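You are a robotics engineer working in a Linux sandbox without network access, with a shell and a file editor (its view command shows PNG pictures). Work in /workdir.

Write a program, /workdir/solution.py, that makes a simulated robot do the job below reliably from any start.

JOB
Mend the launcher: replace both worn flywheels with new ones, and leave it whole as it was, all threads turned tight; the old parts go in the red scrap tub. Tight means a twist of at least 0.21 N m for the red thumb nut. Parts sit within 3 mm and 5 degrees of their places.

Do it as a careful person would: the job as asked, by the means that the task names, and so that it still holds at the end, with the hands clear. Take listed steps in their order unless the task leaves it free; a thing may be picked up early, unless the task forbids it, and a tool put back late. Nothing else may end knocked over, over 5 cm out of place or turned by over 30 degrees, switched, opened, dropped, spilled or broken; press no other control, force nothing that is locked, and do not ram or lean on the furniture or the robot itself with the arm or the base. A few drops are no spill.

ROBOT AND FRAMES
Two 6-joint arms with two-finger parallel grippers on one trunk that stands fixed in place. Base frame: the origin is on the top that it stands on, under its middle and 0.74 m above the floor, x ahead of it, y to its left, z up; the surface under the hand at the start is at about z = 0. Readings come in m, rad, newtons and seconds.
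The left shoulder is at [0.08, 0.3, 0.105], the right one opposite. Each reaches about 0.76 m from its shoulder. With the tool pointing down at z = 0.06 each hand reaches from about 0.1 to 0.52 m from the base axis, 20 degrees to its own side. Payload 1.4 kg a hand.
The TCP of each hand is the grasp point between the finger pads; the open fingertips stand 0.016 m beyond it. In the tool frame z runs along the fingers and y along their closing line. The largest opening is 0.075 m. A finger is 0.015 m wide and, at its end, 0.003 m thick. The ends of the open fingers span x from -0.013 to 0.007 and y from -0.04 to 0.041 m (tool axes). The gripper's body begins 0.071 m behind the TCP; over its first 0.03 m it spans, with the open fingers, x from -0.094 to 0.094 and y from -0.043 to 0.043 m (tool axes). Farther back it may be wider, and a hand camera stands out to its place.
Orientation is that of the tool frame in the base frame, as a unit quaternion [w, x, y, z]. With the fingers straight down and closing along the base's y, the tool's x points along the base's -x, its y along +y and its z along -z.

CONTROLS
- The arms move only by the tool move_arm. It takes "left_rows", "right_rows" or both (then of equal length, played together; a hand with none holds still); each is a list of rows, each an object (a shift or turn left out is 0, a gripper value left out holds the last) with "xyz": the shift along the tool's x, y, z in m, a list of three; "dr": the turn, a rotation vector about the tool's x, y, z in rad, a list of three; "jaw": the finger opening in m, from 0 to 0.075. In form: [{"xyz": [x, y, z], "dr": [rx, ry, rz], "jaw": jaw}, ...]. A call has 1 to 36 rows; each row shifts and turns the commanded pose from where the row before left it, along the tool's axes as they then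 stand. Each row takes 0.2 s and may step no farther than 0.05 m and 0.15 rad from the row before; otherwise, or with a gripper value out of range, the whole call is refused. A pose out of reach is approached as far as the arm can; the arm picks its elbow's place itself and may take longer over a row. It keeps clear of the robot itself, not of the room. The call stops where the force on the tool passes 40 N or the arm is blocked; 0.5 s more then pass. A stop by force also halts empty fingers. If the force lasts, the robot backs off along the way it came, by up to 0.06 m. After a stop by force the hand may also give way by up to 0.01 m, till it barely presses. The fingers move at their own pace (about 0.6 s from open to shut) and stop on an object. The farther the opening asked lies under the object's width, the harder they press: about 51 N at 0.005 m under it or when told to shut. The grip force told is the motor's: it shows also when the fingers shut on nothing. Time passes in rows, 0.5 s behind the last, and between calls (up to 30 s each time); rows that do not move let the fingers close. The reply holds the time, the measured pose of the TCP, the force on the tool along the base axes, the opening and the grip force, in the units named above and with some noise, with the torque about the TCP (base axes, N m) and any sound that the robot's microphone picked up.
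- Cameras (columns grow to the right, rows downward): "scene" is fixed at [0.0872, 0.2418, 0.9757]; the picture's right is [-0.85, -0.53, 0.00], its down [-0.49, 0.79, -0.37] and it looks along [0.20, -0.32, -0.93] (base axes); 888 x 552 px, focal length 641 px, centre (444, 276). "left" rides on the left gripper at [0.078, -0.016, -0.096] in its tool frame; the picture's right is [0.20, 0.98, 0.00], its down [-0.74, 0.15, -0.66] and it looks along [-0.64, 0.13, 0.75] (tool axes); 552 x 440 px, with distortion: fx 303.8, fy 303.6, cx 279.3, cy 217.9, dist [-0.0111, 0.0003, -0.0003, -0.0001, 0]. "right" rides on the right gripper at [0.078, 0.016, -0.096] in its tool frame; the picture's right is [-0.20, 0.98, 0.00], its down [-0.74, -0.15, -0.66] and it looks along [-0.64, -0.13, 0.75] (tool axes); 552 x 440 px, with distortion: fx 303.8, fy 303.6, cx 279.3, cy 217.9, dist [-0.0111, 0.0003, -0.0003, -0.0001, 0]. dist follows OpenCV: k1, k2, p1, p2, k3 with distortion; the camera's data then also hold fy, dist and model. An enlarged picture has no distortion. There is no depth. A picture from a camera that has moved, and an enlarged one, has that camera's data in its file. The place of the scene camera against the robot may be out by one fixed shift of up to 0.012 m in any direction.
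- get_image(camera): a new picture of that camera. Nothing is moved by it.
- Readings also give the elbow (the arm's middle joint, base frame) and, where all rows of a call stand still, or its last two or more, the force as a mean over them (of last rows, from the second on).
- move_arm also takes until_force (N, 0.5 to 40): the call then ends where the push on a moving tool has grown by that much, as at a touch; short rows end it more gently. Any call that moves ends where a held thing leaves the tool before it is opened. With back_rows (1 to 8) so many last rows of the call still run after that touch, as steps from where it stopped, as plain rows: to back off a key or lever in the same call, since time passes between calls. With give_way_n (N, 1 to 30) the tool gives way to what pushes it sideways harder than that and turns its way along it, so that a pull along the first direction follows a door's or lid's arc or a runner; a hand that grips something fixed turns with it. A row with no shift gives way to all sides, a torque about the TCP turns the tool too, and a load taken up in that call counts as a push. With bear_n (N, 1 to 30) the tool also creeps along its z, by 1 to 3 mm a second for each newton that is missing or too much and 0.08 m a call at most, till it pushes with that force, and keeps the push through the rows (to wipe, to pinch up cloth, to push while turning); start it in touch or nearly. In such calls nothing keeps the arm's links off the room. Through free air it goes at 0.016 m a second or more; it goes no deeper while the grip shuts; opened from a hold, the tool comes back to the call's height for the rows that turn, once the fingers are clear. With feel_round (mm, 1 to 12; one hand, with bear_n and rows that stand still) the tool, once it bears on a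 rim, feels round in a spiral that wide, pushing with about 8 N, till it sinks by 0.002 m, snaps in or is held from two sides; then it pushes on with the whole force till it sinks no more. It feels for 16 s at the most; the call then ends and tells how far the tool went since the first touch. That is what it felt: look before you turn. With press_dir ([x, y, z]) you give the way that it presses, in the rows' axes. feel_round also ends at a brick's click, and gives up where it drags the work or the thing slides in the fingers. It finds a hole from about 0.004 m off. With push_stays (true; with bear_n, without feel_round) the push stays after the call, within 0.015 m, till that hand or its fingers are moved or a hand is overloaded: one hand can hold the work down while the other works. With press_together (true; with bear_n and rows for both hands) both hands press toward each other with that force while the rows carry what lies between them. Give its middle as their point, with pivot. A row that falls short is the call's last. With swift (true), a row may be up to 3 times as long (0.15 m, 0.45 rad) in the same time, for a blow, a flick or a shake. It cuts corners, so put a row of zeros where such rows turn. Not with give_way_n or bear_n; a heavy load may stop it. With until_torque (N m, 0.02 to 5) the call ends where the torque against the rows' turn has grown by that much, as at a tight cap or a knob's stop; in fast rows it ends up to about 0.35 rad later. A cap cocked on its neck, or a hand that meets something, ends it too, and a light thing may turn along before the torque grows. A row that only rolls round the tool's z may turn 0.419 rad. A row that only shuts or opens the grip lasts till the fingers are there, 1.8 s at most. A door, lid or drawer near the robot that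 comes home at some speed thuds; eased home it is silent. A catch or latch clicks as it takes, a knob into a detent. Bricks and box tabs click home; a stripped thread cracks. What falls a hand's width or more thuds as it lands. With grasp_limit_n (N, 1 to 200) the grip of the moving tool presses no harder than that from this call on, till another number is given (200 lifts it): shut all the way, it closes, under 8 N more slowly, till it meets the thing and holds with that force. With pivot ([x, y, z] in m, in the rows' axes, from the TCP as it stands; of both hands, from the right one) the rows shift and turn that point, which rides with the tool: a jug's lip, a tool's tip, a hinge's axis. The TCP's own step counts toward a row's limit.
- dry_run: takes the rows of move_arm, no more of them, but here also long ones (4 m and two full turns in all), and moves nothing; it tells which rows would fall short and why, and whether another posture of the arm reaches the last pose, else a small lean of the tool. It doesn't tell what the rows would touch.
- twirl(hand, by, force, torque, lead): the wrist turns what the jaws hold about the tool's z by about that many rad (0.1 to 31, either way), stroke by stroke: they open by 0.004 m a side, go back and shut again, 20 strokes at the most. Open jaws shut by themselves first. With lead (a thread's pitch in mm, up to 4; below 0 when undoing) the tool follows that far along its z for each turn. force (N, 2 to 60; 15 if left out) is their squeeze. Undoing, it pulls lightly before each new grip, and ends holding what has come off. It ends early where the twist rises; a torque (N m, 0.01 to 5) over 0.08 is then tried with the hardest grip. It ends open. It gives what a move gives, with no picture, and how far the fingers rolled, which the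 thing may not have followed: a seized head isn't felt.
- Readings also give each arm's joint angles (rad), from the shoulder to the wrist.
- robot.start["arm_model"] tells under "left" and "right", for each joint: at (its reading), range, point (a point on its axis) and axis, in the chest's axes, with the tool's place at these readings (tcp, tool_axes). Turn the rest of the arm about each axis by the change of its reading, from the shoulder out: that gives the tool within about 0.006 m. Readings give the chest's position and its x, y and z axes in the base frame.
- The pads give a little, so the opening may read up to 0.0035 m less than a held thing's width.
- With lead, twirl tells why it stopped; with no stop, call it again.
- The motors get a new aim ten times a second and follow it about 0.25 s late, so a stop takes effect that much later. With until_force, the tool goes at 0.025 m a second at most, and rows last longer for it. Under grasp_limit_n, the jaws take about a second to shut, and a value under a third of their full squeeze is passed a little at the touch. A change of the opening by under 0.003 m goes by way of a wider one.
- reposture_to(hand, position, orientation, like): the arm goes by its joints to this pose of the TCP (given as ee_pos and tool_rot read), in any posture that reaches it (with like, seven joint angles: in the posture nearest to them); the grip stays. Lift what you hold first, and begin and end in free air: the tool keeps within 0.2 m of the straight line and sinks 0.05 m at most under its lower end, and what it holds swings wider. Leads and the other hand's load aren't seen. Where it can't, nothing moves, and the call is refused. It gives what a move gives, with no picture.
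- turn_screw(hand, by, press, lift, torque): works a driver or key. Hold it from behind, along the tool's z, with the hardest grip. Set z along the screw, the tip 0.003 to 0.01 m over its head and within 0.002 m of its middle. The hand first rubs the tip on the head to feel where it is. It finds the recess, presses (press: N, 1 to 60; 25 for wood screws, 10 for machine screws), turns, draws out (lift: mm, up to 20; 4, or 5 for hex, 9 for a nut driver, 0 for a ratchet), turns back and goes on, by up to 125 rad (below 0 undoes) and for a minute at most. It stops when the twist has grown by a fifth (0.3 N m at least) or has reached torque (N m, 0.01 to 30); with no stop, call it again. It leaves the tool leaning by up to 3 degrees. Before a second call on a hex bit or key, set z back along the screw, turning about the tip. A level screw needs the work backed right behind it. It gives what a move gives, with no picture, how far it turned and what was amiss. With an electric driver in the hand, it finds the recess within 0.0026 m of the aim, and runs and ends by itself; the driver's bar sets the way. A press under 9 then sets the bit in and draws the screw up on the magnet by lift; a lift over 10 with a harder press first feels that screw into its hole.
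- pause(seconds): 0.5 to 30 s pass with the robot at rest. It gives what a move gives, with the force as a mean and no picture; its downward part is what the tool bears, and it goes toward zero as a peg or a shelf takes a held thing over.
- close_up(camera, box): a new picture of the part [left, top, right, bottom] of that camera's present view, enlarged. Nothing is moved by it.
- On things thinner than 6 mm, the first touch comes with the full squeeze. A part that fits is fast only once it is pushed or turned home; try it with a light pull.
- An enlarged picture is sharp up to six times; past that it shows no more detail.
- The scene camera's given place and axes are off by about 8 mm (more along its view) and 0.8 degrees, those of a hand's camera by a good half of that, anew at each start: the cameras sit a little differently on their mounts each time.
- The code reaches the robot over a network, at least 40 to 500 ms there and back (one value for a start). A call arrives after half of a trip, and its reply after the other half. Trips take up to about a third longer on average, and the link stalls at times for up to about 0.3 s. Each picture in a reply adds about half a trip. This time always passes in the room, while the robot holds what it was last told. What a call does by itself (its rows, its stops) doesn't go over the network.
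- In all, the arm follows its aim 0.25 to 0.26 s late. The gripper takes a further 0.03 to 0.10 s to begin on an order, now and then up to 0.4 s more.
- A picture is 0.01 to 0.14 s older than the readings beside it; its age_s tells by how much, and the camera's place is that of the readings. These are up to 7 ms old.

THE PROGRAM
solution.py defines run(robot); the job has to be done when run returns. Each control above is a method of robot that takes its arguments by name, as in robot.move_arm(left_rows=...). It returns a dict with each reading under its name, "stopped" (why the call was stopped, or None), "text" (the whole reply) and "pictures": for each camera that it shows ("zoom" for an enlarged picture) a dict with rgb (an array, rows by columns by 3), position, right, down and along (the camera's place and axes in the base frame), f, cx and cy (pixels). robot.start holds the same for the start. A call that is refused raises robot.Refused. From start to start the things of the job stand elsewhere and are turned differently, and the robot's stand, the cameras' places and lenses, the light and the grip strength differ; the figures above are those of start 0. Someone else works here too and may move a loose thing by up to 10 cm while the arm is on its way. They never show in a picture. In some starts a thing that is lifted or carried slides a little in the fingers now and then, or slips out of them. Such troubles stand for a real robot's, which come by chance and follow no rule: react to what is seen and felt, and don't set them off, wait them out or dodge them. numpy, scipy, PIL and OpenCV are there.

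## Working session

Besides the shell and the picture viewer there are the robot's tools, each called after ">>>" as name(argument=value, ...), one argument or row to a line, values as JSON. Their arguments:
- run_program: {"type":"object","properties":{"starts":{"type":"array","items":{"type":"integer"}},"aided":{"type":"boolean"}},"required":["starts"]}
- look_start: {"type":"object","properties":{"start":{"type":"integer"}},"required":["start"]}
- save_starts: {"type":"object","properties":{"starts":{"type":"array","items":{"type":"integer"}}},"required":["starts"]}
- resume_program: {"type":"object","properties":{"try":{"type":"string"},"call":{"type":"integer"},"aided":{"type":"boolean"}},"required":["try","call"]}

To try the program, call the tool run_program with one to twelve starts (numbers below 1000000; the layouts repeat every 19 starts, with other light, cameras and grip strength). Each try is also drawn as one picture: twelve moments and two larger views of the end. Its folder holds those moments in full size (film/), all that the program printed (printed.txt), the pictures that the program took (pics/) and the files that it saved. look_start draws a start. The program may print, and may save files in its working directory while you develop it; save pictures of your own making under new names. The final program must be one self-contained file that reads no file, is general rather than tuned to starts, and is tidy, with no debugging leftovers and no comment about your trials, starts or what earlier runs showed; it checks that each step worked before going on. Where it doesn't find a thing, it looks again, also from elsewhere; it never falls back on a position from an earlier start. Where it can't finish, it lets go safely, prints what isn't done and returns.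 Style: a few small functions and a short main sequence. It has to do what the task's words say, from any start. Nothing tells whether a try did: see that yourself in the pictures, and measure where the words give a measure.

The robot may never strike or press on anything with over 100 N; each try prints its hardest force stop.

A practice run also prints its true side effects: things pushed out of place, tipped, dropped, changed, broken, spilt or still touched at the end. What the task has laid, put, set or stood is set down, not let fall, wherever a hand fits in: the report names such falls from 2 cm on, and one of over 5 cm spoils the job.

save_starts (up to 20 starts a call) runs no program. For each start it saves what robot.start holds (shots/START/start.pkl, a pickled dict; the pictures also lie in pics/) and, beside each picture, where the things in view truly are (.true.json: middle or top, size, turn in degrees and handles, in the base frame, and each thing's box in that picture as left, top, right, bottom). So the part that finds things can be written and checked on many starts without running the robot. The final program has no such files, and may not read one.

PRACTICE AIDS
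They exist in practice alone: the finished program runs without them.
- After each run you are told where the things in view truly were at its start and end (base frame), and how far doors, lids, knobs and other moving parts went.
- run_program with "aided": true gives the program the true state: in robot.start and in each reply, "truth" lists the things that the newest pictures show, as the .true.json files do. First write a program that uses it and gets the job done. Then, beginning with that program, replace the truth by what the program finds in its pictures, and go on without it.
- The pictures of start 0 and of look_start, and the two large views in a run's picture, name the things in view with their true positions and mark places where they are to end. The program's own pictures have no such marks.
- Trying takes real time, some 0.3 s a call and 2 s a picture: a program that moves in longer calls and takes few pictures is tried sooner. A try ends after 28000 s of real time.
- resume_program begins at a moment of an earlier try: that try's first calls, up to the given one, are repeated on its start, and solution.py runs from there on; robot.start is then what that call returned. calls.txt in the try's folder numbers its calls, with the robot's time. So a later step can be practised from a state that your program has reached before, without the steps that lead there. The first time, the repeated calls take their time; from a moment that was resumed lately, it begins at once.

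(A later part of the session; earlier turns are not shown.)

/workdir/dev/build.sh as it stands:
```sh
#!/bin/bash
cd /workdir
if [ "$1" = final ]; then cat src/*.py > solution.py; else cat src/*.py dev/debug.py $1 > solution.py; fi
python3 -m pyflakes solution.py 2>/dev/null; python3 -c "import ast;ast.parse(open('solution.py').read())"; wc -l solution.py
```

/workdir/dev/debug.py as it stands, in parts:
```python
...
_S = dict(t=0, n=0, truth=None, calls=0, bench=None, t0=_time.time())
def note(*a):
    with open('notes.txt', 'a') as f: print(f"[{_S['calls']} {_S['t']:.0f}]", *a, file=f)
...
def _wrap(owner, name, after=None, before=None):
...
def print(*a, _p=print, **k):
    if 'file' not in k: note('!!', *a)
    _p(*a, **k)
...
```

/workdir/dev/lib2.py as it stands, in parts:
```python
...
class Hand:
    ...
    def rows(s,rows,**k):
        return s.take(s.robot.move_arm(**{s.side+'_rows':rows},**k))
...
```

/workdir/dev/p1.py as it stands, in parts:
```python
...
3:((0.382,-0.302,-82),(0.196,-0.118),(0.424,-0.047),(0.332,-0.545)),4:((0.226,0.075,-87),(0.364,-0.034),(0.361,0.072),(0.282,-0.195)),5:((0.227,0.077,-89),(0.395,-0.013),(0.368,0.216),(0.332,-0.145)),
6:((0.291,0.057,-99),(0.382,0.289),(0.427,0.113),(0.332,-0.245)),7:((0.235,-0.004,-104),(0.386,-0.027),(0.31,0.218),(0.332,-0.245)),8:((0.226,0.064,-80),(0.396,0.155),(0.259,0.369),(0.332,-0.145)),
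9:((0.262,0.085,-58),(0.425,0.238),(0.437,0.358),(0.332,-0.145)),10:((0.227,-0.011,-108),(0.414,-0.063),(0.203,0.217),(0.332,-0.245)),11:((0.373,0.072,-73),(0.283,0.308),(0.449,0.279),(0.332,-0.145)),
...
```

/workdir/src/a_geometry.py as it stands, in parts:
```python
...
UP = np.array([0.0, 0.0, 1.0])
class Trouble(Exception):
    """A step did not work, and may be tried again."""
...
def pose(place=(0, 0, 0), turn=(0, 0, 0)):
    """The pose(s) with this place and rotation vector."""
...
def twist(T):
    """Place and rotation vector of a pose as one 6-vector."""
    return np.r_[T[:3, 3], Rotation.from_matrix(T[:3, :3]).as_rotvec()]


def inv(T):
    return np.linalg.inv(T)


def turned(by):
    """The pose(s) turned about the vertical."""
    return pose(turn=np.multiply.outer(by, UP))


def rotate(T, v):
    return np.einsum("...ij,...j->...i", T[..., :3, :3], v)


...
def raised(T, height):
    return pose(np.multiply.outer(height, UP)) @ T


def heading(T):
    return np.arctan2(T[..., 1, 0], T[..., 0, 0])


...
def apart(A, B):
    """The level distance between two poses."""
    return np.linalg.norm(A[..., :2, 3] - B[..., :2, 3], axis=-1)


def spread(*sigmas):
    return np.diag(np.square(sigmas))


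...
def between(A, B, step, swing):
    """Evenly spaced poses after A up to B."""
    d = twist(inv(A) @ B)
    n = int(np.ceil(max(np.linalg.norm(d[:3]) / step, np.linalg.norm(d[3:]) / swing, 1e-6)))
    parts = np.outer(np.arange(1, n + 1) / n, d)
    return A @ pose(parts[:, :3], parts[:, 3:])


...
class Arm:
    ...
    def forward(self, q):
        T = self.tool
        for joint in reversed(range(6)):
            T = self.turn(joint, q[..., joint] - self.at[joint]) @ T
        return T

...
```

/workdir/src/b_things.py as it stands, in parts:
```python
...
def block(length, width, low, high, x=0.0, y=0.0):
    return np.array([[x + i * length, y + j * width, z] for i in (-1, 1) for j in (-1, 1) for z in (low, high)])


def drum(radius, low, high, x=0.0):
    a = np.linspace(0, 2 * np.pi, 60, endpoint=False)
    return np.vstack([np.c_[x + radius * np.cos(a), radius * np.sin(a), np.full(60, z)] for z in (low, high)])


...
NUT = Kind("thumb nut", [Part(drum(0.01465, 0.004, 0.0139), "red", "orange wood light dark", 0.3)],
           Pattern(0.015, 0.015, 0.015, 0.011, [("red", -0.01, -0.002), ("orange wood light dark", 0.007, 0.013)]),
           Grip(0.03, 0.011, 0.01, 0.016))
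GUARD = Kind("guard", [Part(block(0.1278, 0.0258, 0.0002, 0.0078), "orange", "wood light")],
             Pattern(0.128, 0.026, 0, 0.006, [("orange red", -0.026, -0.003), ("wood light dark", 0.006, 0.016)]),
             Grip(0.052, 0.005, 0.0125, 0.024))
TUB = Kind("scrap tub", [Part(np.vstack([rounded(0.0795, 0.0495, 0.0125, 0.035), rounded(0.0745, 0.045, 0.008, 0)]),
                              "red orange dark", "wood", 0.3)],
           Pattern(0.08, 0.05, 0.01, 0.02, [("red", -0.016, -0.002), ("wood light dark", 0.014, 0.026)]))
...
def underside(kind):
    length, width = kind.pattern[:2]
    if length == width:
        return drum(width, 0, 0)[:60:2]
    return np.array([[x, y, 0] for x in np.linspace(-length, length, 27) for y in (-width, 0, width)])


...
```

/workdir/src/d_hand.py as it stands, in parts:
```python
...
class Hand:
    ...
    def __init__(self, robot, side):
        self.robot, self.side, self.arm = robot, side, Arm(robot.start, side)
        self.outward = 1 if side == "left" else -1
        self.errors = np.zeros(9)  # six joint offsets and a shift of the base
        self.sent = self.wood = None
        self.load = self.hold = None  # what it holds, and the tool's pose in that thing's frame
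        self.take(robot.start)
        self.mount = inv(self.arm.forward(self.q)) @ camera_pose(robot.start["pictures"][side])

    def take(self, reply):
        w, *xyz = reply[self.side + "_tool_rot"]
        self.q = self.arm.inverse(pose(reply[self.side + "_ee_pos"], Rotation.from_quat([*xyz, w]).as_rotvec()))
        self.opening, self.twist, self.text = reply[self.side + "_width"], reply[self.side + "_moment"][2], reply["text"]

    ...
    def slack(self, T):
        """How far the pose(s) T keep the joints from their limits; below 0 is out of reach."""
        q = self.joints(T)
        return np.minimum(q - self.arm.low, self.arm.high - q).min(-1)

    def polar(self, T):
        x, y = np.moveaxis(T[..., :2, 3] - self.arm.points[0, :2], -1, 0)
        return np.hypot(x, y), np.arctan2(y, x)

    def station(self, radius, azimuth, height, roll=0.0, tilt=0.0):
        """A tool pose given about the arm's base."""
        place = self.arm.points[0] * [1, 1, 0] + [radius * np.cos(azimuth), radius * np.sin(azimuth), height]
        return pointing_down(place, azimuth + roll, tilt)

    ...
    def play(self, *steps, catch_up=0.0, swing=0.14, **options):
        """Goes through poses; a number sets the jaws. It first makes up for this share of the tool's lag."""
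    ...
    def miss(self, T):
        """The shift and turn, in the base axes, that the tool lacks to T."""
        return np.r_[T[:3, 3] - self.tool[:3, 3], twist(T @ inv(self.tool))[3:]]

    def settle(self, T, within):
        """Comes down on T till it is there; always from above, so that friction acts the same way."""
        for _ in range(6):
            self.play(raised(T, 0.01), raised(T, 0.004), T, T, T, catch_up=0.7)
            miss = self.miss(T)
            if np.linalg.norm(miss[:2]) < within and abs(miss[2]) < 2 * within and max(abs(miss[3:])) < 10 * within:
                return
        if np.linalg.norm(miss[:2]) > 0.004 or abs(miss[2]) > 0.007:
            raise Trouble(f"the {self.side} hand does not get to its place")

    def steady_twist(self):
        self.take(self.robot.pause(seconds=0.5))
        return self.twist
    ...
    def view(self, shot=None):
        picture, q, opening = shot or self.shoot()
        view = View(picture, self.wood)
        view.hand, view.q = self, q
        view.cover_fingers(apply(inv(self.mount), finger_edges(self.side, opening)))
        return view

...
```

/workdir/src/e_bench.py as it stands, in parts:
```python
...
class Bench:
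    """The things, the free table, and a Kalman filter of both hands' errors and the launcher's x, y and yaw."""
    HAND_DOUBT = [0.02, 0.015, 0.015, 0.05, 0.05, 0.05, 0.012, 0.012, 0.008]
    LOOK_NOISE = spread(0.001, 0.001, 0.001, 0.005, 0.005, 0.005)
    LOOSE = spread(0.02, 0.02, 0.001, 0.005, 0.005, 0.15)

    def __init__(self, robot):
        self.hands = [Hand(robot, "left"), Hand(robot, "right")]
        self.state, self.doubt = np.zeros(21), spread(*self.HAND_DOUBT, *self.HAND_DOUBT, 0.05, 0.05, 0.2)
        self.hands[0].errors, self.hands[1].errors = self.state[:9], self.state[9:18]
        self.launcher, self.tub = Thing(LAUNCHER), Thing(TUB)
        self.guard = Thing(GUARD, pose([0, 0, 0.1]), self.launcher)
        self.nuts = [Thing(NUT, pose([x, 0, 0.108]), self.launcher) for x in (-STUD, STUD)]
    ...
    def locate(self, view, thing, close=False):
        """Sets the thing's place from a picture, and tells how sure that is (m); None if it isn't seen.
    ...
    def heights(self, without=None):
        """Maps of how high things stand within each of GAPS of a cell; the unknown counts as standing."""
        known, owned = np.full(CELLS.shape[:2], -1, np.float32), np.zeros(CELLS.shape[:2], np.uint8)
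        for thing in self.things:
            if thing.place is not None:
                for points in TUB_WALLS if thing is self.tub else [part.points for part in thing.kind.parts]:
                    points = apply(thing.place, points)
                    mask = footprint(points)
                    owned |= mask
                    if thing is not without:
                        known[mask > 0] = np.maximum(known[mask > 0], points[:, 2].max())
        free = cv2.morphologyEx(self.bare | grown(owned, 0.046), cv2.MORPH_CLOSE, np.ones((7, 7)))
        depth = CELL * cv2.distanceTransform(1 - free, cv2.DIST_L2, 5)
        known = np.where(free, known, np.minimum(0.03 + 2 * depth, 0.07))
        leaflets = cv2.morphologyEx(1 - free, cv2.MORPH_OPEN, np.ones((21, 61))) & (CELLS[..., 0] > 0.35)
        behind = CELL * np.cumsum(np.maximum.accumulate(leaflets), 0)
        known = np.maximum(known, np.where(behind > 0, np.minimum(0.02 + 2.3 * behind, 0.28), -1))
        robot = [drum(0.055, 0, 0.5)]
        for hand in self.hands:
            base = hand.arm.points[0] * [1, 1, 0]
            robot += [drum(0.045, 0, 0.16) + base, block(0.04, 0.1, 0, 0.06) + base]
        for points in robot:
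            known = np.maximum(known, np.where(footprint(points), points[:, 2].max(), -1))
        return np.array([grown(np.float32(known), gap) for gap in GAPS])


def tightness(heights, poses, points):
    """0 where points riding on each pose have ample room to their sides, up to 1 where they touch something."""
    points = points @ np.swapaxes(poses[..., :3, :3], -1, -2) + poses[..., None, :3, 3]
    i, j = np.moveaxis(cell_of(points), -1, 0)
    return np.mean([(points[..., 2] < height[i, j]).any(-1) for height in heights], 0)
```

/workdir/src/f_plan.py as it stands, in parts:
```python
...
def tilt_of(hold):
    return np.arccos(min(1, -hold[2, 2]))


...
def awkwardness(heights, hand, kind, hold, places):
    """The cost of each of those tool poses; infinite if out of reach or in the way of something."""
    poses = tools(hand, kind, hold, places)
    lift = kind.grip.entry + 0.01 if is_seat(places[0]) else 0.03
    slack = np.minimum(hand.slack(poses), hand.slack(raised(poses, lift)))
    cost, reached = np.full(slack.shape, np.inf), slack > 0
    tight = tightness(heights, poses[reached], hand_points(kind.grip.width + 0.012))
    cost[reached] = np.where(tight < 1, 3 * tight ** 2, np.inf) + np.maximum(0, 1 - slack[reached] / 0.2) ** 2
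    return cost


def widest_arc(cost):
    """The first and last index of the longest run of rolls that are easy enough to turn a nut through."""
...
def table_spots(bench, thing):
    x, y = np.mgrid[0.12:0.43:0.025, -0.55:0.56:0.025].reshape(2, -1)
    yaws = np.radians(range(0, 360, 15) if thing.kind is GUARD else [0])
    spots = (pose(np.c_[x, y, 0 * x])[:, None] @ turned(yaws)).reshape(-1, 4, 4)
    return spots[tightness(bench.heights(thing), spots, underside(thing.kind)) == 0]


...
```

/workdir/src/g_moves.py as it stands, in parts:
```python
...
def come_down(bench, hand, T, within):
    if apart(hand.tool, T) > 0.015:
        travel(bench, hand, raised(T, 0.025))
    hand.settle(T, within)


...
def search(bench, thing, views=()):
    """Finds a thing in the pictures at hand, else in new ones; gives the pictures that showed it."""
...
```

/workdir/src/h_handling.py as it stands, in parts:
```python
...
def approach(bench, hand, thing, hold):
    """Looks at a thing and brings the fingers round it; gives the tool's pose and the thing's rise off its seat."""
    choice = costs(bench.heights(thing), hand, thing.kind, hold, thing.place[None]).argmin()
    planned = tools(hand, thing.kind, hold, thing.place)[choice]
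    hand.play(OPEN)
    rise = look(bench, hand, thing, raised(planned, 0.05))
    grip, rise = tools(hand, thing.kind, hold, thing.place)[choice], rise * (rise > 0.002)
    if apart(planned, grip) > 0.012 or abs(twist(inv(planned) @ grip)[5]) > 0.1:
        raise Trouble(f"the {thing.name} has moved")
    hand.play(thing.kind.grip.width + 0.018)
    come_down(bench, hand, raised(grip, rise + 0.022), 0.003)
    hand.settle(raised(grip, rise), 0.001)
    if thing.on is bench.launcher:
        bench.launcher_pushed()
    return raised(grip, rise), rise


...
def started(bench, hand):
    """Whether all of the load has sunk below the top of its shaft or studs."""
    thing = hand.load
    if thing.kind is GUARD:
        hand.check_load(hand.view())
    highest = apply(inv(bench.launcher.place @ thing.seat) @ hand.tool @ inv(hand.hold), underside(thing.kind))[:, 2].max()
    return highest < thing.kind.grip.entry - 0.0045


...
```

```bash
cd /workdir; grep -m2 RAW runs/026_start18/notes.txt | cut -c1-420; grep ' X ' runs/026_start18/notes.txt | sed "s/robot's body/BODY/g" | cut -c1-260; tail -3 runs/026_start18/notes.txt | cut -c1-200
```

```text
[1 1] RAW left hand would fall short: row 1, 2, 18, 19, 20, 21, 22, 23, 24, 25, 26, 27, 28, 29, 30, 31 (row 1: joint 4 at its end (1 is at the shoulder); short by 0.042 m and 0.279 rad; no clear posture reaches the last pose from here; it does with the tool turned by [0.349, 0.367, -0.105] rad about the base 
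[1 1] RAW left hand would fall short: row 1, 2, 30, 31 (row 1: joint 4 at its end (1 is at the shoulder); short by 0.042 m and 0.838 rad; no clear posture reaches the last pose from here)
[1 1] X 0 0 t-0.3 j0.05: 0.210 he shoulder) k0.065 | t-0.3 j0.075: 0.210 he shoulder) k0.065 | t0 j0.05: 0.210 he shoulder) k0.065 | t0 j0.075: 0.210 he shoulder) k0.065 | t0.3 j0.05: 0.195 BODY k0.065 | t0.3 j0.075: 0.195 BODY k0.065
[1 1] X 0 0.8 t-0.3 j0.05: 0.210 he shoulder) k0.065 | t-0.3 j0.075: 0.210 he shoulder) k0.065 | t0 j0.05: 0.210 he shoulder) k0.065 | t0 j0.075: 0.210 he shoulder) k0.065 | t0.3 j0.05: 0.115 BODY k0.065 | t0.3 j0.075: 0.115 BODY k0.065
[1 1] X 0 1.57 t-0.3 j0.05: 0.210 he shoulder) k0.065 | t-0.3 j0.075: 0.210 he shoulder) k0.065 | t0 j0.05: 0.210 he shoulder) k0.065 | t0 j0.075: 0.210 he shoulder) k0.065 | t0.3 j0.05: 0.210 he shoulder) k0.065 | t0.3 j0.075: 0.210 he shoulder) k0.065
[1 1] X 0.7 0 t-0.3 j0.05: 0.210 he shoulder) k0.065 | t-0.3 j0.075: 0.210 he shoulder) k0.065 | t0 j0.05: 0.210 he shoulder) k0.065 | t0 j0.075: 0.210 he shoulder) k0.065 | t0.3 j0.05: 0.195 BODY k0.065 | t0.3 j0.075: 0.195 BODY k0.065
[1 1] X 0.7 0.8 t-0.3 j0.05: 0.210 he shoulder) k0.065 | t-0.3 j0.075: 0.210 he shoulder) k0.065 | t0 j0.05: 0.210 he shoulder) k0.065 | t0 j0.075: 0.210 he shoulder) k0.065 | t0.3 j0.05: 0.135 BODY k0.065 | t0.3 j0.075: 0.135 BODY k0.065
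[1 1] X 0.7 1.57 t-0.3 j0.05: 0.210 he shoulder) k0.065 | t-0.3 j0.075: 0.210 he shoulder) k0.065 | t0 j0.05: 0.210 he shoulder) k0.065 | t0 j0.075: 0.210 he shoulder) k0.065 | t0.3 j0.05: 0.210 he shoulder) k0.065 | t0.3 j0.075: 0.210 he shoulder) k0.065
[1 1] X -0.8 0 t-0.3 j0.05: 0.210 he shoulder) k0.065 | t-0.3 j0.075: 0.210 he shoulder) k0.065 | t0 j0.05: 0.210 he shoulder) k0.065 | t0 j0.075: 0.210 he shoulder) k0.065 | t0.3 j0.05: 0.190 BODY k0.065 | t0.3 j0.075: 0.190 BODY k0.065
[1 1] X -0.8 0.8 t-0.3 j0.05: 0.210 he shoulder) k0.065 | t-0.3 j0.075: 0.210 he shoulder) k0.065 | t0 j0.05: 0.210 he shoulder) k0.065 | t0 j0.075: 0.210 he shoulder) k0.065 | t0.3 j0.05: 0.115 BODY k0.065 | t0.3 j0.075: 0.115 BODY k0.065
[1 1] X -0.8 1.57 t-0.3 j0.05: 0.210 he shoulder) k0.065 | t-0.3 j0.075: 0.210 he shoulder) k0.065 | t0 j0.05: 0.210 he shoulder) k0.065 | t0 j0.075: 0.210 he shoulder) k0.065 | t0.3 j0.05: 0.210 he shoulder) k0.065 | t0.3 j0.075: 0.210 he shoulder) k0.065
[1 1] X -1.6 0 t-0.3 j0.05: 0.210 he shoulder) k0.065 | t-0.3 j0.075: 0.210 he shoulder) k0.065 | t0 j0.05: 0.210 he shoulder) k0.065 | t0 j0.075: 0.210 he shoulder) k0.065 | t0.3 j0.05: 0.210 BODY k0.065 | t0.3 j0.075: 0.210 BODY k0.065
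[1 1] X -1.6 0.8 t-0.3 j0.05: 0.210 he shoulder) k0.065 | t-0.3 j0.075: 0.210 he shoulder) k0.065 | t0 j0.05: 0.210 he shoulder) k0.065 | t0 j0.075: 0.210 he shoulder) k0.065 | t0.3 j0.05: 0.210 BODY k0.065 | t0.3 j0.075: 0.210 BODY k0.065
[1 1] X -1.6 1.57 t-0.3 j0.05: 0.210 he shoulder) k0.065 | t-0.3 j0.075: 0.210 he shoulder) k0.065 | t0 j0.05: 0.210 he shoulder) k0.065 | t0 j0.075: 0.210 he shoulder) k0.065 | t0.3 j0.05: 0.210 he shoulder) k0.065 | t0.3 j0.075: 0.210 he shoulder) k0.065
[1 1] RAW left hand would fall short: row 1, 2, 11, 12, 13, 14, 15, 16, 17, 18, 19, 20, 21, 22, 23, 24, 25, 26, 27, 28, 29, 30, 31 (row 1: joint 4 at its end (1 is at the shoulder); short by 0.346 m a
[1 1] X -1.6 1.57 t-0.3 j0.05: 0.210 he shoulder) k0.065 | t-0.3 j0.075: 0.210 he shoulder) k0.065 | t0 j0.05: 0.210 he shoulder) k0.065 | t0 j0.075: 0.210 he shoulder) k0.065 | t0.3 j0.05: 0.210 he s
[1 1] END real 55
```

```bash
cd /workdir; cat > exp/e4.py <<'EOF'
def _run(robot):
    import re
    bench = Bench(robot); hand = bench.hands[0]; rb = robot._r; res = []
    hand.play(*between(hand.tool, hand.station(0.3, 0, 0.05), 0.04, 0.14))
    for az in (0, 0.8, -0.8, -1.6):
      for z in (0.017, 0.075):
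       for roll in (0, 0.5, 1.0, 1.57, 1.9):
        out = []
        for tilt in (-0.3, -0.15, 0, 0.3):
            radii = np.arange(0.26, 0.089, -0.005); here = hand.arm.forward(hand.q); rows = []
            for T in [hand.station(r, az, z, roll, tilt) for r in radii]:
                s, t = np.split(twist(inv(here) @ T), 2); rows.append(dict(xyz=s.tolist(), dr=t.tolist(), jaw=0.07)); here = T
            txt = rb.dry_run(left_rows=rows)['text']
            m = re.search(r'short: row ([\d, ]+) \(row \d+: ([^;]*)', txt); bad = [int(v) for v in m[1].split(',')] if m else []
            good = [r for i, r in enumerate(radii) if i + 1 not in bad]; res.append((az, z, roll, tilt, radii, bad, txt))
            out.append(f"{min(good, default=1) * 1000:4.0f}{'B' if m and 'body' in m[2] else 'j' if m else ' '}")
        note('X', az, z, roll, ' '.join(out))
    _pk.dump(res, open('res.pkl', 'wb'))
EOF
dev/build.sh exp/e4.py
```

```text
1451 solution.py
```

>>> run_program(
  starts=[18],
  aided=true,
)

```text
start 18: the program ran to its end; ended at 31 s after 161 calls; force stops 0; side effects: none; picture: runs/027_start18/film.png
truly, at the start (base frame, m): launcher base middle [0.263, 0.056, 0.062], turned -124.0 degrees; wheel guard middle [0.263, 0.056, 0.104], turned -124.0 degrees; new flywheel middle [0.045, 0.152, 0.01], turned 111.0 degrees; new flywheel middle [0.18, 0.312, 0.01], turned -82.0 degrees; red thumb nut middle [0.324, 0.148, 0.115], turned -124.0 degrees; red thumb nut middle [0.201, -0.035, 0.115], turned -124.0 degrees; worn flywheel middle [0.291, 0.099, 0.069], turned -124.0 degrees; worn flywheel middle [0.234, 0.014, 0.069], turned -124.0 degrees; red scrap tub top [0.282, -0.195, 0.004], turned -90.0 degrees; drum gear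 middle [0.372, -0.355, 0.018], turned -79.0 degrees; double gear middle [0.287, -0.365, 0.01], turned -73.0 degrees; scrap tub middle [0.282, -0.195, 0.018], turned -90.0 degrees; double gear middle [0.362, -0.445, 0.01], turned -56.0 degrees; axle block middle [0.202, -0.415, 0.011], turned -90.0 degrees; launcher leaflet middle [0.567, -0.008, 0.133], turned -86.0 degrees; bearing bridge middle [0.352, -0.65, 0.016], turned -90.0 degrees
truly, at the end (base frame, m): launcher base middle [0.263, 0.056, 0.062], turned -124.0 degrees; wheel guard middle [0.263, 0.056, 0.104], turned -124.0 degrees; new flywheel middle [0.045, 0.152, 0.01], turned 111.0 degrees; new flywheel middle [0.18, 0.312, 0.01], turned -82.0 degrees; red thumb nut middle [0.324, 0.148, 0.115], turned -124.0 degrees; red thumb nut middle [0.201, -0.035, 0.115], turned -124.0 degrees; worn flywheel middle [0.291, 0.099, 0.069], turned -124.0 degrees; worn flywheel middle [0.234, 0.014, 0.069], turned -124.0 degrees; red scrap tub top [0.282, -0.195, 0.004], turned -90.0 degrees; drum gear middle [0.372, -0.355, 0.018], turned -79.0 degrees; double gear middle [0.287, -0.365, 0.01], turned -73.0 degrees; scrap tub middle [0.282, -0.195, 0.018], turned -90.0 degrees; double gear middle [0.362, -0.445, 0.01], turned -56.0 degrees; axle block middle [0.202, -0.415, 0.011], turned -90.0 degrees; launcher leaflet middle [0.567, -0.008, 0.133], turned -86.0 degrees; bearing bridge middle [0.352, -0.65, 0.016], turned -90.0 degrees
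```

```bash
cd /workdir; grep ' X ' runs/027_start18/notes.txt | cut -d' ' -f4- | paste - - - - - | cut -c1-200; tail -2 runs/027_start18/notes.txt | cut -c1-200
```

```text
0 0.017 0  135B  145B  165B  200B	0 0.017 0.5   90   100B  115B  125B	0 0.017 1.0   90   105B  115B  130B	0 0.017 1.57  125B  130B  130B  130B	0 0.017 1.9  135B  135B  140B  140B
0 0.075 0  105B  110B  135B  180B	0 0.075 0.5   90    90    90   100B	0 0.075 1.0  105B  110B  115B  125B	0 0.075 1.57  125B  125B  125B  125B	0 0.075 1.9  135B  135B  130B  125B
0.8 0.017 0  135B  150B  165B  200B	0.8 0.017 0.5  115B  120B  125B  140B	0.8 0.017 1.0  135B  140B  140B  140B	0.8 0.017 1.57  155B  150B  150B  145B	0.8 0.017 1.9  180B  175B  170B  145B
0.8 0.075 0  105B  115B  135B  180B	0.8 0.075 0.5  115B  115B  115B  115B	0.8 0.075 1.0  120B  120B  120B  125B	0.8 0.075 1.57  125B  125B  125B  125B	0.8 0.075 1.9  135B  135B  130B  125B
-0.8 0.017 0  130B  145B  165B  195B	-0.8 0.017 0.5   90   100B  110B  120B	-0.8 0.017 1.0   90   105B  115B  130B	-0.8 0.017 1.57  125B  130B  130B  145B	-0.8 0.017 1.9  135B  140B  140B  145B
-0.8 0.075 0  105B  110B  135B  180B	-0.8 0.075 0.5   90    90    90    95B	-0.8 0.075 1.0  105B  110B  115B  125B	-0.8 0.075 1.57  125B  125B  125B  125B	-0.8 0.075 1.9  135B  135B  130B  125B
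-1.6 0.017 0 1000B 1000B 1000B 1000B	-1.6 0.017 0.5 1000B  120B  130B  145B	-1.6 0.017 1.0  150B  155B  160B  175B	-1.6 0.017 1.57  170B  170B 1000B 1000B	-1.6 0.017 1.9  180B  175B  175B  175B
-1.6 0.075 0 1000B 1000B 1000B 1000B	-1.6 0.075 0.5  135B  130B  130B  125B	-1.6 0.075 1.0  150B  150B  150B  145B	-1.6 0.075 1.57  155B  155B  155B  155B	-1.6 0.075 1.9  150B  150B  155B  155B
[1 1] X -1.6 0.075 1.9  150B  150B  155B  155B
[1 1] END real 88
```

```bash
cd /workdir; sed -i 's/for az in (0, 0.8, -0.8, -1.6)/for az in (0, -1.6)/; s/for z in (0.017, 0.075)/for z in (0.017, 0.135)/; s/for roll in (0, 0.5, 1.0, 1.57, 1.9)/for roll in (-1.8, -1.4, -1.0, -0.75, -0.5, -0.25, 0.25, 0.75, 1.25)/; s/for tilt in (-0.3, -0.15, 0, 0.3)/for tilt in (-0.2, 0, 0.3)/' exp/e4.py; dev/build.sh exp/e4.py; python3 dev/p1.py 18 10 12 2
```

```text
1451 solution.py
18 tL2(1.2,0.2) tR2(1.2,0.2) gL1(0.4,0.3) wR3(0.0,2.8) wR1(0.0,1.9) nL0(0.1,0.5) nL0(1.0,0.5) gL0(0.0,0.9) tL1(0.0,1.7) tR1(0.0,1.6) 3
10 tL1(1.2,0.2) tR2(1.2,0.3) gR2(0.0,0.6) wR2(0.0,2.1) wR0(0.0,2.7) nL0(0.0,0.4) nR0(0.0,0.5) gR1(0.0,0.9) tL1(0.0,1.5) tR1(0.0,1.6) 3
12 tR2(1.2,0.2) tR3(1.4,0.2) gR1(0.4,0.3) wR0(0.0,2.8) wR0(0.1,2.7) nR0(0.1,0.5) nL4(0.0,0.5) gR0(0.0,1.0) tR1(0.0,1.8) tR3(0.0,1.6) 2
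2 tL3(1.4,0.2) tR1(1.2,0.2) gR2(0.0,0.7) wR2(0.0,2.1) wR0(0.2,2.7) nL0(0.0,0.6) nL0(0.0,0.9) gR2(0.0,0.8) tL3(0.0,1.6) tR1(0.0,1.5) 3
```

>>> run_program(
  starts=[18],
  aided=true,
)

```text
start 18: the program ran to its end; ended at 21 s after 109 calls; force stops 0; side effects: none; picture: runs/028_start18/film.png
truly, at the start (base frame, m): launcher base middle [0.263, 0.056, 0.062], turned -124.0 degrees; wheel guard middle [0.263, 0.056, 0.104], turned -124.0 degrees; new flywheel middle [0.045, 0.152, 0.01], turned 111.0 degrees; new flywheel middle [0.18, 0.312, 0.01], turned -82.0 degrees; red thumb nut middle [0.324, 0.148, 0.115], turned -124.0 degrees; red thumb nut middle [0.201, -0.035, 0.115], turned -124.0 degrees; worn flywheel middle [0.291, 0.099, 0.069], turned -124.0 degrees; worn flywheel middle [0.234, 0.014, 0.069], turned -124.0 degrees; red scrap tub top [0.282, -0.195, 0.004], turned -90.0 degrees; drum gear middle [0.372, -0.355, 0.018], turned -79.0 degrees; double gear middle [0.287, -0.365, 0.01], turned -73.0 degrees; scrap tub middle [0.282, -0.195, 0.018], turned -90.0 degrees; double gear middle [0.362, -0.445, 0.01], turned -56.0 degrees; axle block middle [0.202, -0.415, 0.011], turned -90.0 degrees; launcher leaflet middle [0.567, -0.008, 0.133], turned -86.0 degrees; bearing bridge middle [0.352, -0.65, 0.016], turned -90.0 degrees
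truly, at the end (base frame, m): launcher base middle [0.263, 0.056, 0.062], turned -124.0 degrees; wheel guard middle [0.263, 0.056, 0.104], turned -124.0 degrees; new flywheel middle [0.045, 0.152, 0.01], turned 111.0 degrees; new flywheel middle [0.18, 0.312, 0.01], turned -82.0 degrees; red thumb nut middle [0.324, 0.148, 0.115], turned -124.0 degrees; red thumb nut middle [0.201, -0.035, 0.115], turned -124.0 degrees; worn flywheel middle [0.291, 0.099, 0.069], turned -124.0 degrees; worn flywheel middle [0.234, 0.014, 0.069], turned -124.0 degrees; red scrap tub top [0.282, -0.195, 0.004], turned -90.0 degrees; drum gear middle [0.372, -0.355, 0.018], turned -79.0 degrees; double gear middle [0.287, -0.365, 0.01], turned -73.0 degrees; scrap tub middle [0.282, -0.195, 0.018], turned -90.0 degrees; double gear middle [0.362, -0.445, 0.01], turned -56.0 degrees; axle block middle [0.202, -0.415, 0.011], turned -90.0 degrees; launcher leaflet middle [0.567, -0.008, 0.133], turned -86.0 degrees; bearing bridge middle [0.352, -0.65, 0.016], turned -90.0 degrees
```

```bash
cd /workdir; grep ' X ' runs/028_start18/notes.txt | cut -d' ' -f6- | paste - - - - - - - - - | cut -c1-230
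```

```text
-1.8  130B  135B  135B	-1.4  120B  125B  130B	-1.0  100B  110B  125B	-0.75  130B  135B  130B	-0.5  145B  160B  180B	-0.25  145B  165B  200B	0.25  120B  140B  170B	0.75   90   100B  115B	1.25  115B  125B  130B
-1.8  120j  120j  155j	-1.4  110j  105B  115j	-1.0  105j  105B  100B	-0.75  105j   95B   90 	-0.5  100j   90    90 	-0.25  100j   90    90 	0.25  100j   90    90 	0.75  105j   95B   90 	1.25  110j  105B  105j
-1.8 1000j 1000j 1000j	-1.4 1000B 1000B 1000B	-1.0 1000B 1000B 1000B	-0.75 1000B  140B  155B	-0.5 1000B 1000B  180B	-0.25 1000B 1000B 1000B	0.25 1000B 1000B 1000B	0.75  140B  145B  160B	1.25  160B  170B  175B
-1.8 1000j 1000j 1000j	-1.4 1000B 1000B  110j	-1.0 1000B  100B  100B	-0.75  200B   95B   90B	-0.5 1000B   90B   90B	-0.25 1000B 1000B 1000B	0.25   95j   90    90 	0.75  105j   95B   90 	1.25  105j  105B  100j
```

```bash
cd /workdir; python3 - <<'EOF'
import cv2,numpy as np,glob
a=cv2.imread('shots/18/pics/000_scene.png'); print(a.shape, glob.glob('runs/025_start5/film/*')[:14])
fs=sorted(glob.glob('runs/025_start5/film/*')); b=cv2.imread(fs[3]); print(b.shape)
cv2.imwrite('/tmp/a.png',np.hstack([a,cv2.resize(b,(int(b.shape[1]*552/b.shape[0]),552))]))
EOF
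```

```text
(552, 888, 3) ['runs/025_start5/film/04_178s.png', 'runs/025_start5/film/05_259s.png', 'runs/025_start5/film/08_562s.png', 'runs/025_start5/film/09_768s.png', 'runs/025_start5/film/03_141s.png', 'runs/025_start5/film/06_324s.png', 'runs/025_start5/film/00_0s.png', 'runs/025_start5/film/11_1009s.png', 'runs/025_start5/film/02_86s.png', 'runs/025_start5/film/10_899s.png', 'runs/025_start5/film/01_40s.png', 'runs/025_start5/film/07_452s.png']
(400, 640, 3)
```

View /tmp/a.png

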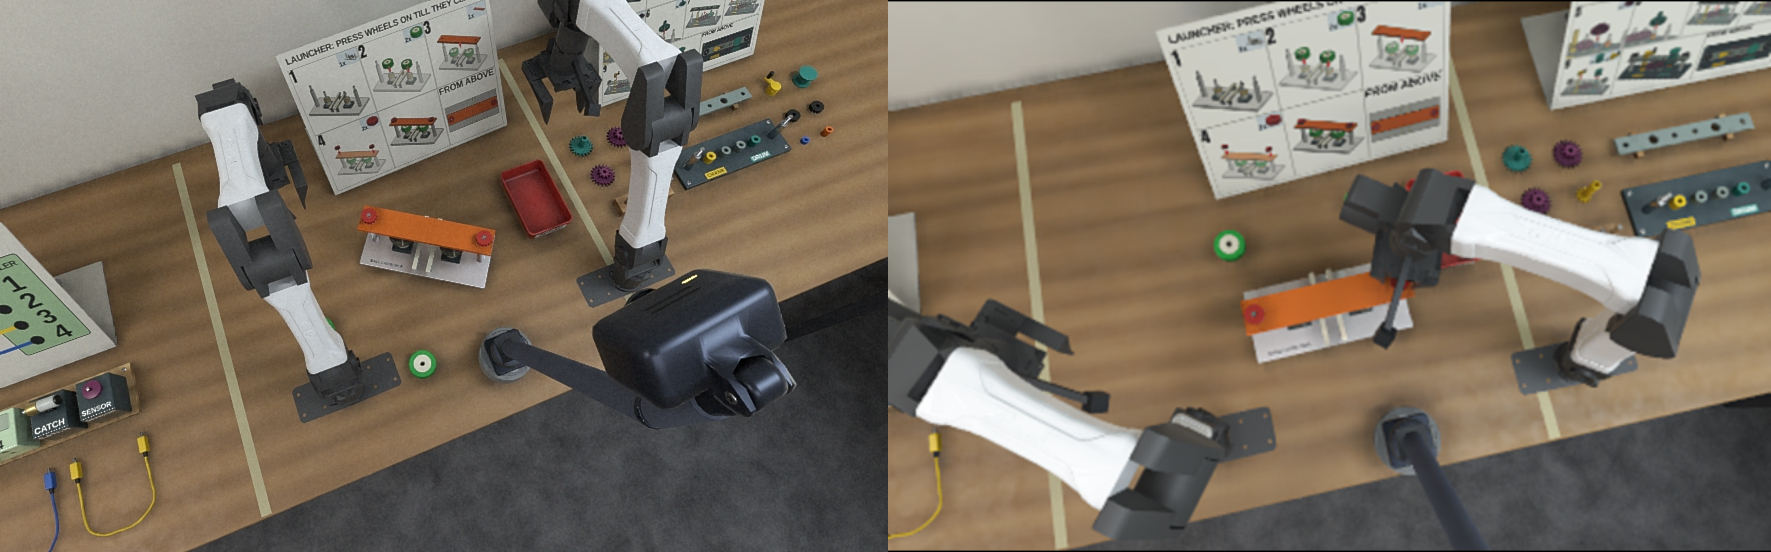

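```bash
cd /workdir; cat > dev/ed.py <<'EOF'
def sub(path, old, new):
    import glob
    path = glob.glob(f'/workdir/src/{path}_*.py')[0] if len(path) == 1 else path
    s = open(path).read(); assert s.count(old) == 1, (path, old, s.count(old)); open(path, 'w').write(s.replace(old, new))
EOF
python3 - <<'EOF'
exec(open('/workdir/dev/ed.py').read())
sub('b', '''"red orange dark", "wood", 0.3)]''', '''"red orange", "wood light dark", 0.3)]''')
sub('e', 'LOOSE = spread(0.02, 0.02, 0.001, 0.005, 0.005, 0.15)', 'LOOSE = spread(0.02, 0.02, 0.004, 0.012, 0.012, 0.15)')
sub('e', 'robot += [drum(0.045, 0, 0.16) + base, block(0.04, 0.1, 0, 0.06) + base]', 'robot += [drum(0.04, 0, 0.16) + base, block(0.05, 0.112, 0, 0.04) + base]')
sub('d', '''        self.take(robot.start)
''', '''        self.missed = []  # poses that it did not get to
        self.take(robot.start)
''')
sub('d', '''    def station(self''', '''    def clear_of_base(self, T):
        """Whether at the pose(s) T the camera and the backs of the fingers keep off the arm's own base."""
        corners = pose([[0.09, -0.018 * self.outward, -0.11], [0, 0.057, -0.046], [0, -0.057, -0.046]])
        return (self.polar(T[..., None, :, :] @ corners)[0].min(-1) > 0.077) | (T[..., 2, 3] > 0.1)

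    def station(self''')
sub('d', '''        for _ in range(6):
            self.play(raised(T, 0.01)''', '''        self.missed.append(T)
        for _ in range(6):
            self.play(raised(T, 0.01)''')
sub('d', '''                return
        if np.linalg.norm(miss[:2]) > 0.004 or abs(miss[2]) > 0.007:
            raise Trouble(f"the {self.side} hand does not get to its place")
''', '''                break
        if np.linalg.norm(miss[:2]) > 0.004 or abs(miss[2]) > 0.007:
            raise Trouble(f"the {self.side} hand does not get to its place")
        self.missed.pop()
''')
sub('f', '''    cost, reached = np.full(slack.shape, np.inf), slack > 0
''', '''    cost, reached = np.full(slack.shape, np.inf), (slack > 0) & hand.clear_of_base(poses)
''')
sub('f', '''** 2
    return cost

''', '''** 2
    for T in hand.missed:
        cost += 0.6 * np.maximum(0, 1 - np.linalg.norm((poses - T) * [1, 1, 1, 10], axis=(-1, -2)) ** 2)
    return cost

''')
sub('f', '''    return spots[tightness(bench.heights(thing), spots, underside(thing.kind)) == 0]
''', '''    free = tightness(bench.heights(thing), spots, underside(thing.kind)) == 0
    free &= np.min([hand.polar(spots)[0] for hand in bench.hands], 0) > 0.17
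    return spots[free & (apart(spots, bench.tub.place) > TUB.pattern.width + 0.02)]
''')
sub('h', '''    come_down(bench, hand, raised(grip, rise + 0.022), 0.003)
''', '''    come_down(bench, hand, raised(grip, rise + 0.022), 0.003)
    seen = thing.place
    if thing.on is None and (not bench.locate(hand.view(), thing) or apart(seen, thing.place) > 0.005):
        raise Trouble(f"the {thing.name} is still moving")
''')
sub('h', '''    return highest < thing.kind.grip.entry - 0.0045
''', '''    return thing.kind.grip.entry - highest > (0.005 if thing.kind is NUT else 0.007)
''')
open('/workdir/dev/debug.py','a').write('''def _rel(bench, hand):
    """True and believed offset of the load from its seat, in the tool's heading frame (mm), and yaw."""
    t = hand.load; tr = _S['truth'] or []; est = inv(bench.launcher.place @ t.seat) @ hand.tool @ inv(hand.hold)
    est_xy = rotate(turned(heading(bench.launcher.place) - heading(hand.tool)), est[:3, 3]) * 1000
    L = [x for x in tr if x['name'] == 'launcher base']; here = (hand.tool @ inv(hand.hold))[:3, 3]
    M = [x for x in tr if x['name'].endswith(t.name) and np.linalg.norm(np.array(x['centre']) - here) < 0.03]
    if not L or not M: return f'est {est_xy}'
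    yaw = np.radians(L[0]['yaw']); yaw += np.pi * (np.cos(yaw - heading(bench.launcher.place)) < 0)
    seat = pose(np.array(L[0]['centre']) * [1, 1, 0], yaw * UP) @ t.seat
    d = rotate(turned(-heading(hand.tool)), np.array(M[0]['centre']) - seat[:3, 3] - UP * {'thumb nut': 0.007, 'guard': 0.004}.get(t.name, 0.01)) * 1000
    return f"{t.name[:3]} {hand.side[0]} tilt {tilt_of(hand.hold):.1f} true {d[0]:.1f} {d[1]:.1f} {d[2]:.1f} est {est_xy[0]:.1f} {est_xy[1]:.1f} {est_xy[2]:.1f} lean {M[0].get('tilt')} dyaw {(M[0]['yaw'] - L[0]['yaw'] + 90) % 180 - 90 if t.kind is GUARD else 0}"
_wrap(None, 'come_down', lambda r, pre, b, h, T, w: note('    REL', _rel(b, h)) if w < 0.0008 else None)
''')
EOF
sed -i 's/^6:((0.291,0.057,-99),(0.382,0.289),(0.427,0.113),(0.332,-0.245))/6:((0.291,0.057,-99),(0.382,0.289),(0.427,0.113),(0.332,-0.145))/' dev/p1.py
python3 dev/p1.py $(seq 0 18); dev/build.sh
```

```text
0 tL2(1.4,0.2) tR2(1.2,0.2) gL1(0.2,0.3) wR3(0.0,2.3) wR1(0.1,2.9) nL0(0.1,0.5) nR1(0.0,0.6) gL0(0.0,0.9) tL1(0.0,1.9) tR2(0.0,1.4) 3
1 tL3(1.4,0.2) tL4(1.7,0.2) gL3(0.2,0.4) wL1(0.1,3.1) wL4(0.0,2.6) nL0(0.0,0.8) nL1(0.0,0.8) gL2(0.0,0.9) tL2(0.1,1.8) tL4(0.0,1.9) 3
2 tL3(1.4,0.2) tR1(1.2,0.3) gR2(0.0,0.7) wR2(0.0,2.1) wR0(0.2,2.7) nL0(0.0,0.6) nL0(0.0,0.9) gR2(0.0,0.8) tL3(0.0,1.6) tR1(0.1,1.4) 3
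3 tR2(1.2,0.2) tR3(1.2,0.3) gR0(0.7,0.4) wR0(0.0,2.1) wR1(0.0,1.9) nR0(0.0,0.5) nR0(0.0,0.7) gR0(0.0,1.1) tR2(0.0,1.5) tR2(0.0,1.8) 3
4 tL2(1.4,0.2) tR2(1.2,0.3) gL1(0.1,0.4) wR3(0.0,2.2) wR0(0.4,2.7) nL0(0.0,0.3) nL0(0.0,0.3) gL1(0.0,0.6) tL1(0.0,1.9) tR2(0.0,1.5) 3
5 tL2(1.4,0.2) tR2(1.2,0.2) gL1(0.1,0.5) wR3(0.0,2.1) wR1(0.1,2.0) nL0(0.0,0.4) nL0(0.0,0.4) gL1(0.0,0.7) tL1(0.0,1.9) tR2(0.0,1.5) 3
6 tL1(1.2,0.2) tR2(1.2,0.2) gL2(0.1,0.3) wR3(0.0,2.0) wR1(0.1,1.9) nL0(0.0,0.4) nL0(0.0,0.5) gL1(0.0,0.8) tL1(0.0,1.5) tR2(0.0,1.5) 3
7 tL1(1.2,0.2) tR1(1.2,0.2) gR2(0.0,0.7) wR2(0.0,2.1) wR0(0.1,2.7) nL0(0.0,0.4) nR0(0.0,0.4) gR2(0.0,0.7) tL1(0.0,1.5) tR1(0.0,1.5) 3
8 tL2(1.3,0.2) tR2(1.2,0.2) gL1(0.1,0.6) wR2(0.4,2.1) wR1(0.0,1.9) nL0(0.0,0.5) nL0(0.0,0.6) gL1(0.0,0.7) tL1(0.0,1.9) tR2(0.0,1.5) 3
9 tL2(1.4,0.2) tR3(1.4,0.2) gL1(0.1,0.3) wR3(0.2,2.1) wR2(0.0,2.2) nL0(0.0,0.6) nL1(0.0,0.5) gL1(0.0,0.4) tL2(0.0,1.7) tR3(0.0,1.6) 3
10 tL1(1.2,0.2) tR2(1.2,0.3) gR2(0.0,0.7) wR2(0.0,2.1) wR0(0.0,2.7) nL0(0.0,0.4) nR0(0.0,0.5) gR1(0.0,1.0) tL1(0.0,1.5) tR1(0.0,1.6) 3
11 tL2(1.1,0.2) tR5(1.4,0.2) gL3(0.0,0.3) wL1(0.1,3.0) wR3(0.0,2.5) nL0(0.0,0.6) nL1(0.1,0.9) gL2(0.0,0.6) tL1(0.0,1.7) tR4(0.0,1.9) 3
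12 tR2(1.2,0.2) tR3(1.4,0.2) gR1(0.4,0.3) wR0(0.0,2.8) wR0(0.1,2.7) nR0(0.0,0.5) nL4(0.0,0.5) gR0(0.0,1.0) tR1(0.0,1.8) tR3(0.0,1.6) 3
13 tL1(1.2,0.2) tR4(1.5,0.2) gL2(0.0,0.3) wL1(0.1,3.0) wR2(0.4,2.6) nL0(0.0,0.6) nL0(0.0,0.9) gL2(0.0,0.3) tL1(0.0,1.4) tR4(0.0,1.7) 3
14 tL1(1.4,0.2) tR3(1.4,0.2) gL2(0.0,0.4) wR3(0.0,2.3) wR0(0.5,2.8) nL0(0.0,0.4) nL0(0.5,0.5) gL1(0.0,0.6) tL1(0.0,1.6) tR2(0.0,1.9) 3
15 tL2(1.2,0.2) tR3(1.2,0.2) gL2(0.0,0.3) wR3(0.0,2.2) wR0(0.3,2.7) nL0(0.0,0.3) nL0(0.0,0.8) gL1(0.0,0.6) tL1(0.0,1.6) tR3(0.0,1.4) 3
16 tL2(1.5,0.2) tR3(1.2,0.2) gL1(0.1,0.4) wR3(0.1,2.1) wR1(0.3,1.9) nL0(0.0,0.3) nL0(0.0,0.4) gL1(0.0,0.5) tL1(0.0,2.1) tR2(0.0,1.7) 3
17 tL3(1.2,0.2) tR4(1.3,0.2) gL4(0.0,0.4) wL1(0.1,3.0) wR2(0.4,2.1) nL0(0.1,0.7) nL1(0.0,0.7) gL3(0.0,0.7) tL2(0.0,1.7) tR3(0.0,1.9) 3
18 tL2(1.2,0.2) tR2(1.2,0.2) gL1(0.4,0.3) wR3(0.0,2.8) wR1(0.0,1.9) nL1(0.6,0.5) nL1(1.0,0.5) gL0(0.0,0.9) tL1(0.0,1.7) tR1(0.0,1.6) 3
1460 solution.py
```

```bash
cd /workdir && ls && wc -l src/*.py && cat dev/build.sh && ls runs | tail -30
```

```text
dev
exp
pics
runs
shots
solution.py
src
start0
  150 src/a_geometry.py
   89 src/b_things.py
  206 src/c_vision.py
  142 src/d_hand.py
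  204 src/e_bench.py
  101 src/f_plan.py
  122 src/g_moves.py
  201 src/h_handling.py
  128 src/i_job.py
 1343 total
#!/bin/bash
cd /workdir
if [ "$1" = final ]; then cat src/*.py > solution.py; else cat src/*.py dev/debug.py $1 > solution.py; fi
python3 -m pyflakes solution.py 2>/dev/null; python3 -c "import ast;ast.parse(open('solution.py').read())"; wc -l solution.py
018_start18
018_start2
018_start3
018_start8
018_start9
019_start0
019_start1
020_start1
021_start1
021_start2
022_start0
022_start1
022_start2
023_start0
024_start0
025_start1
025_start10
025_start11
025_start12
025_start13
025_start3
025_start4
025_start5
025_start6
025_start7
025_start8
025_start9
026_start18
027_start18
028_start18
```

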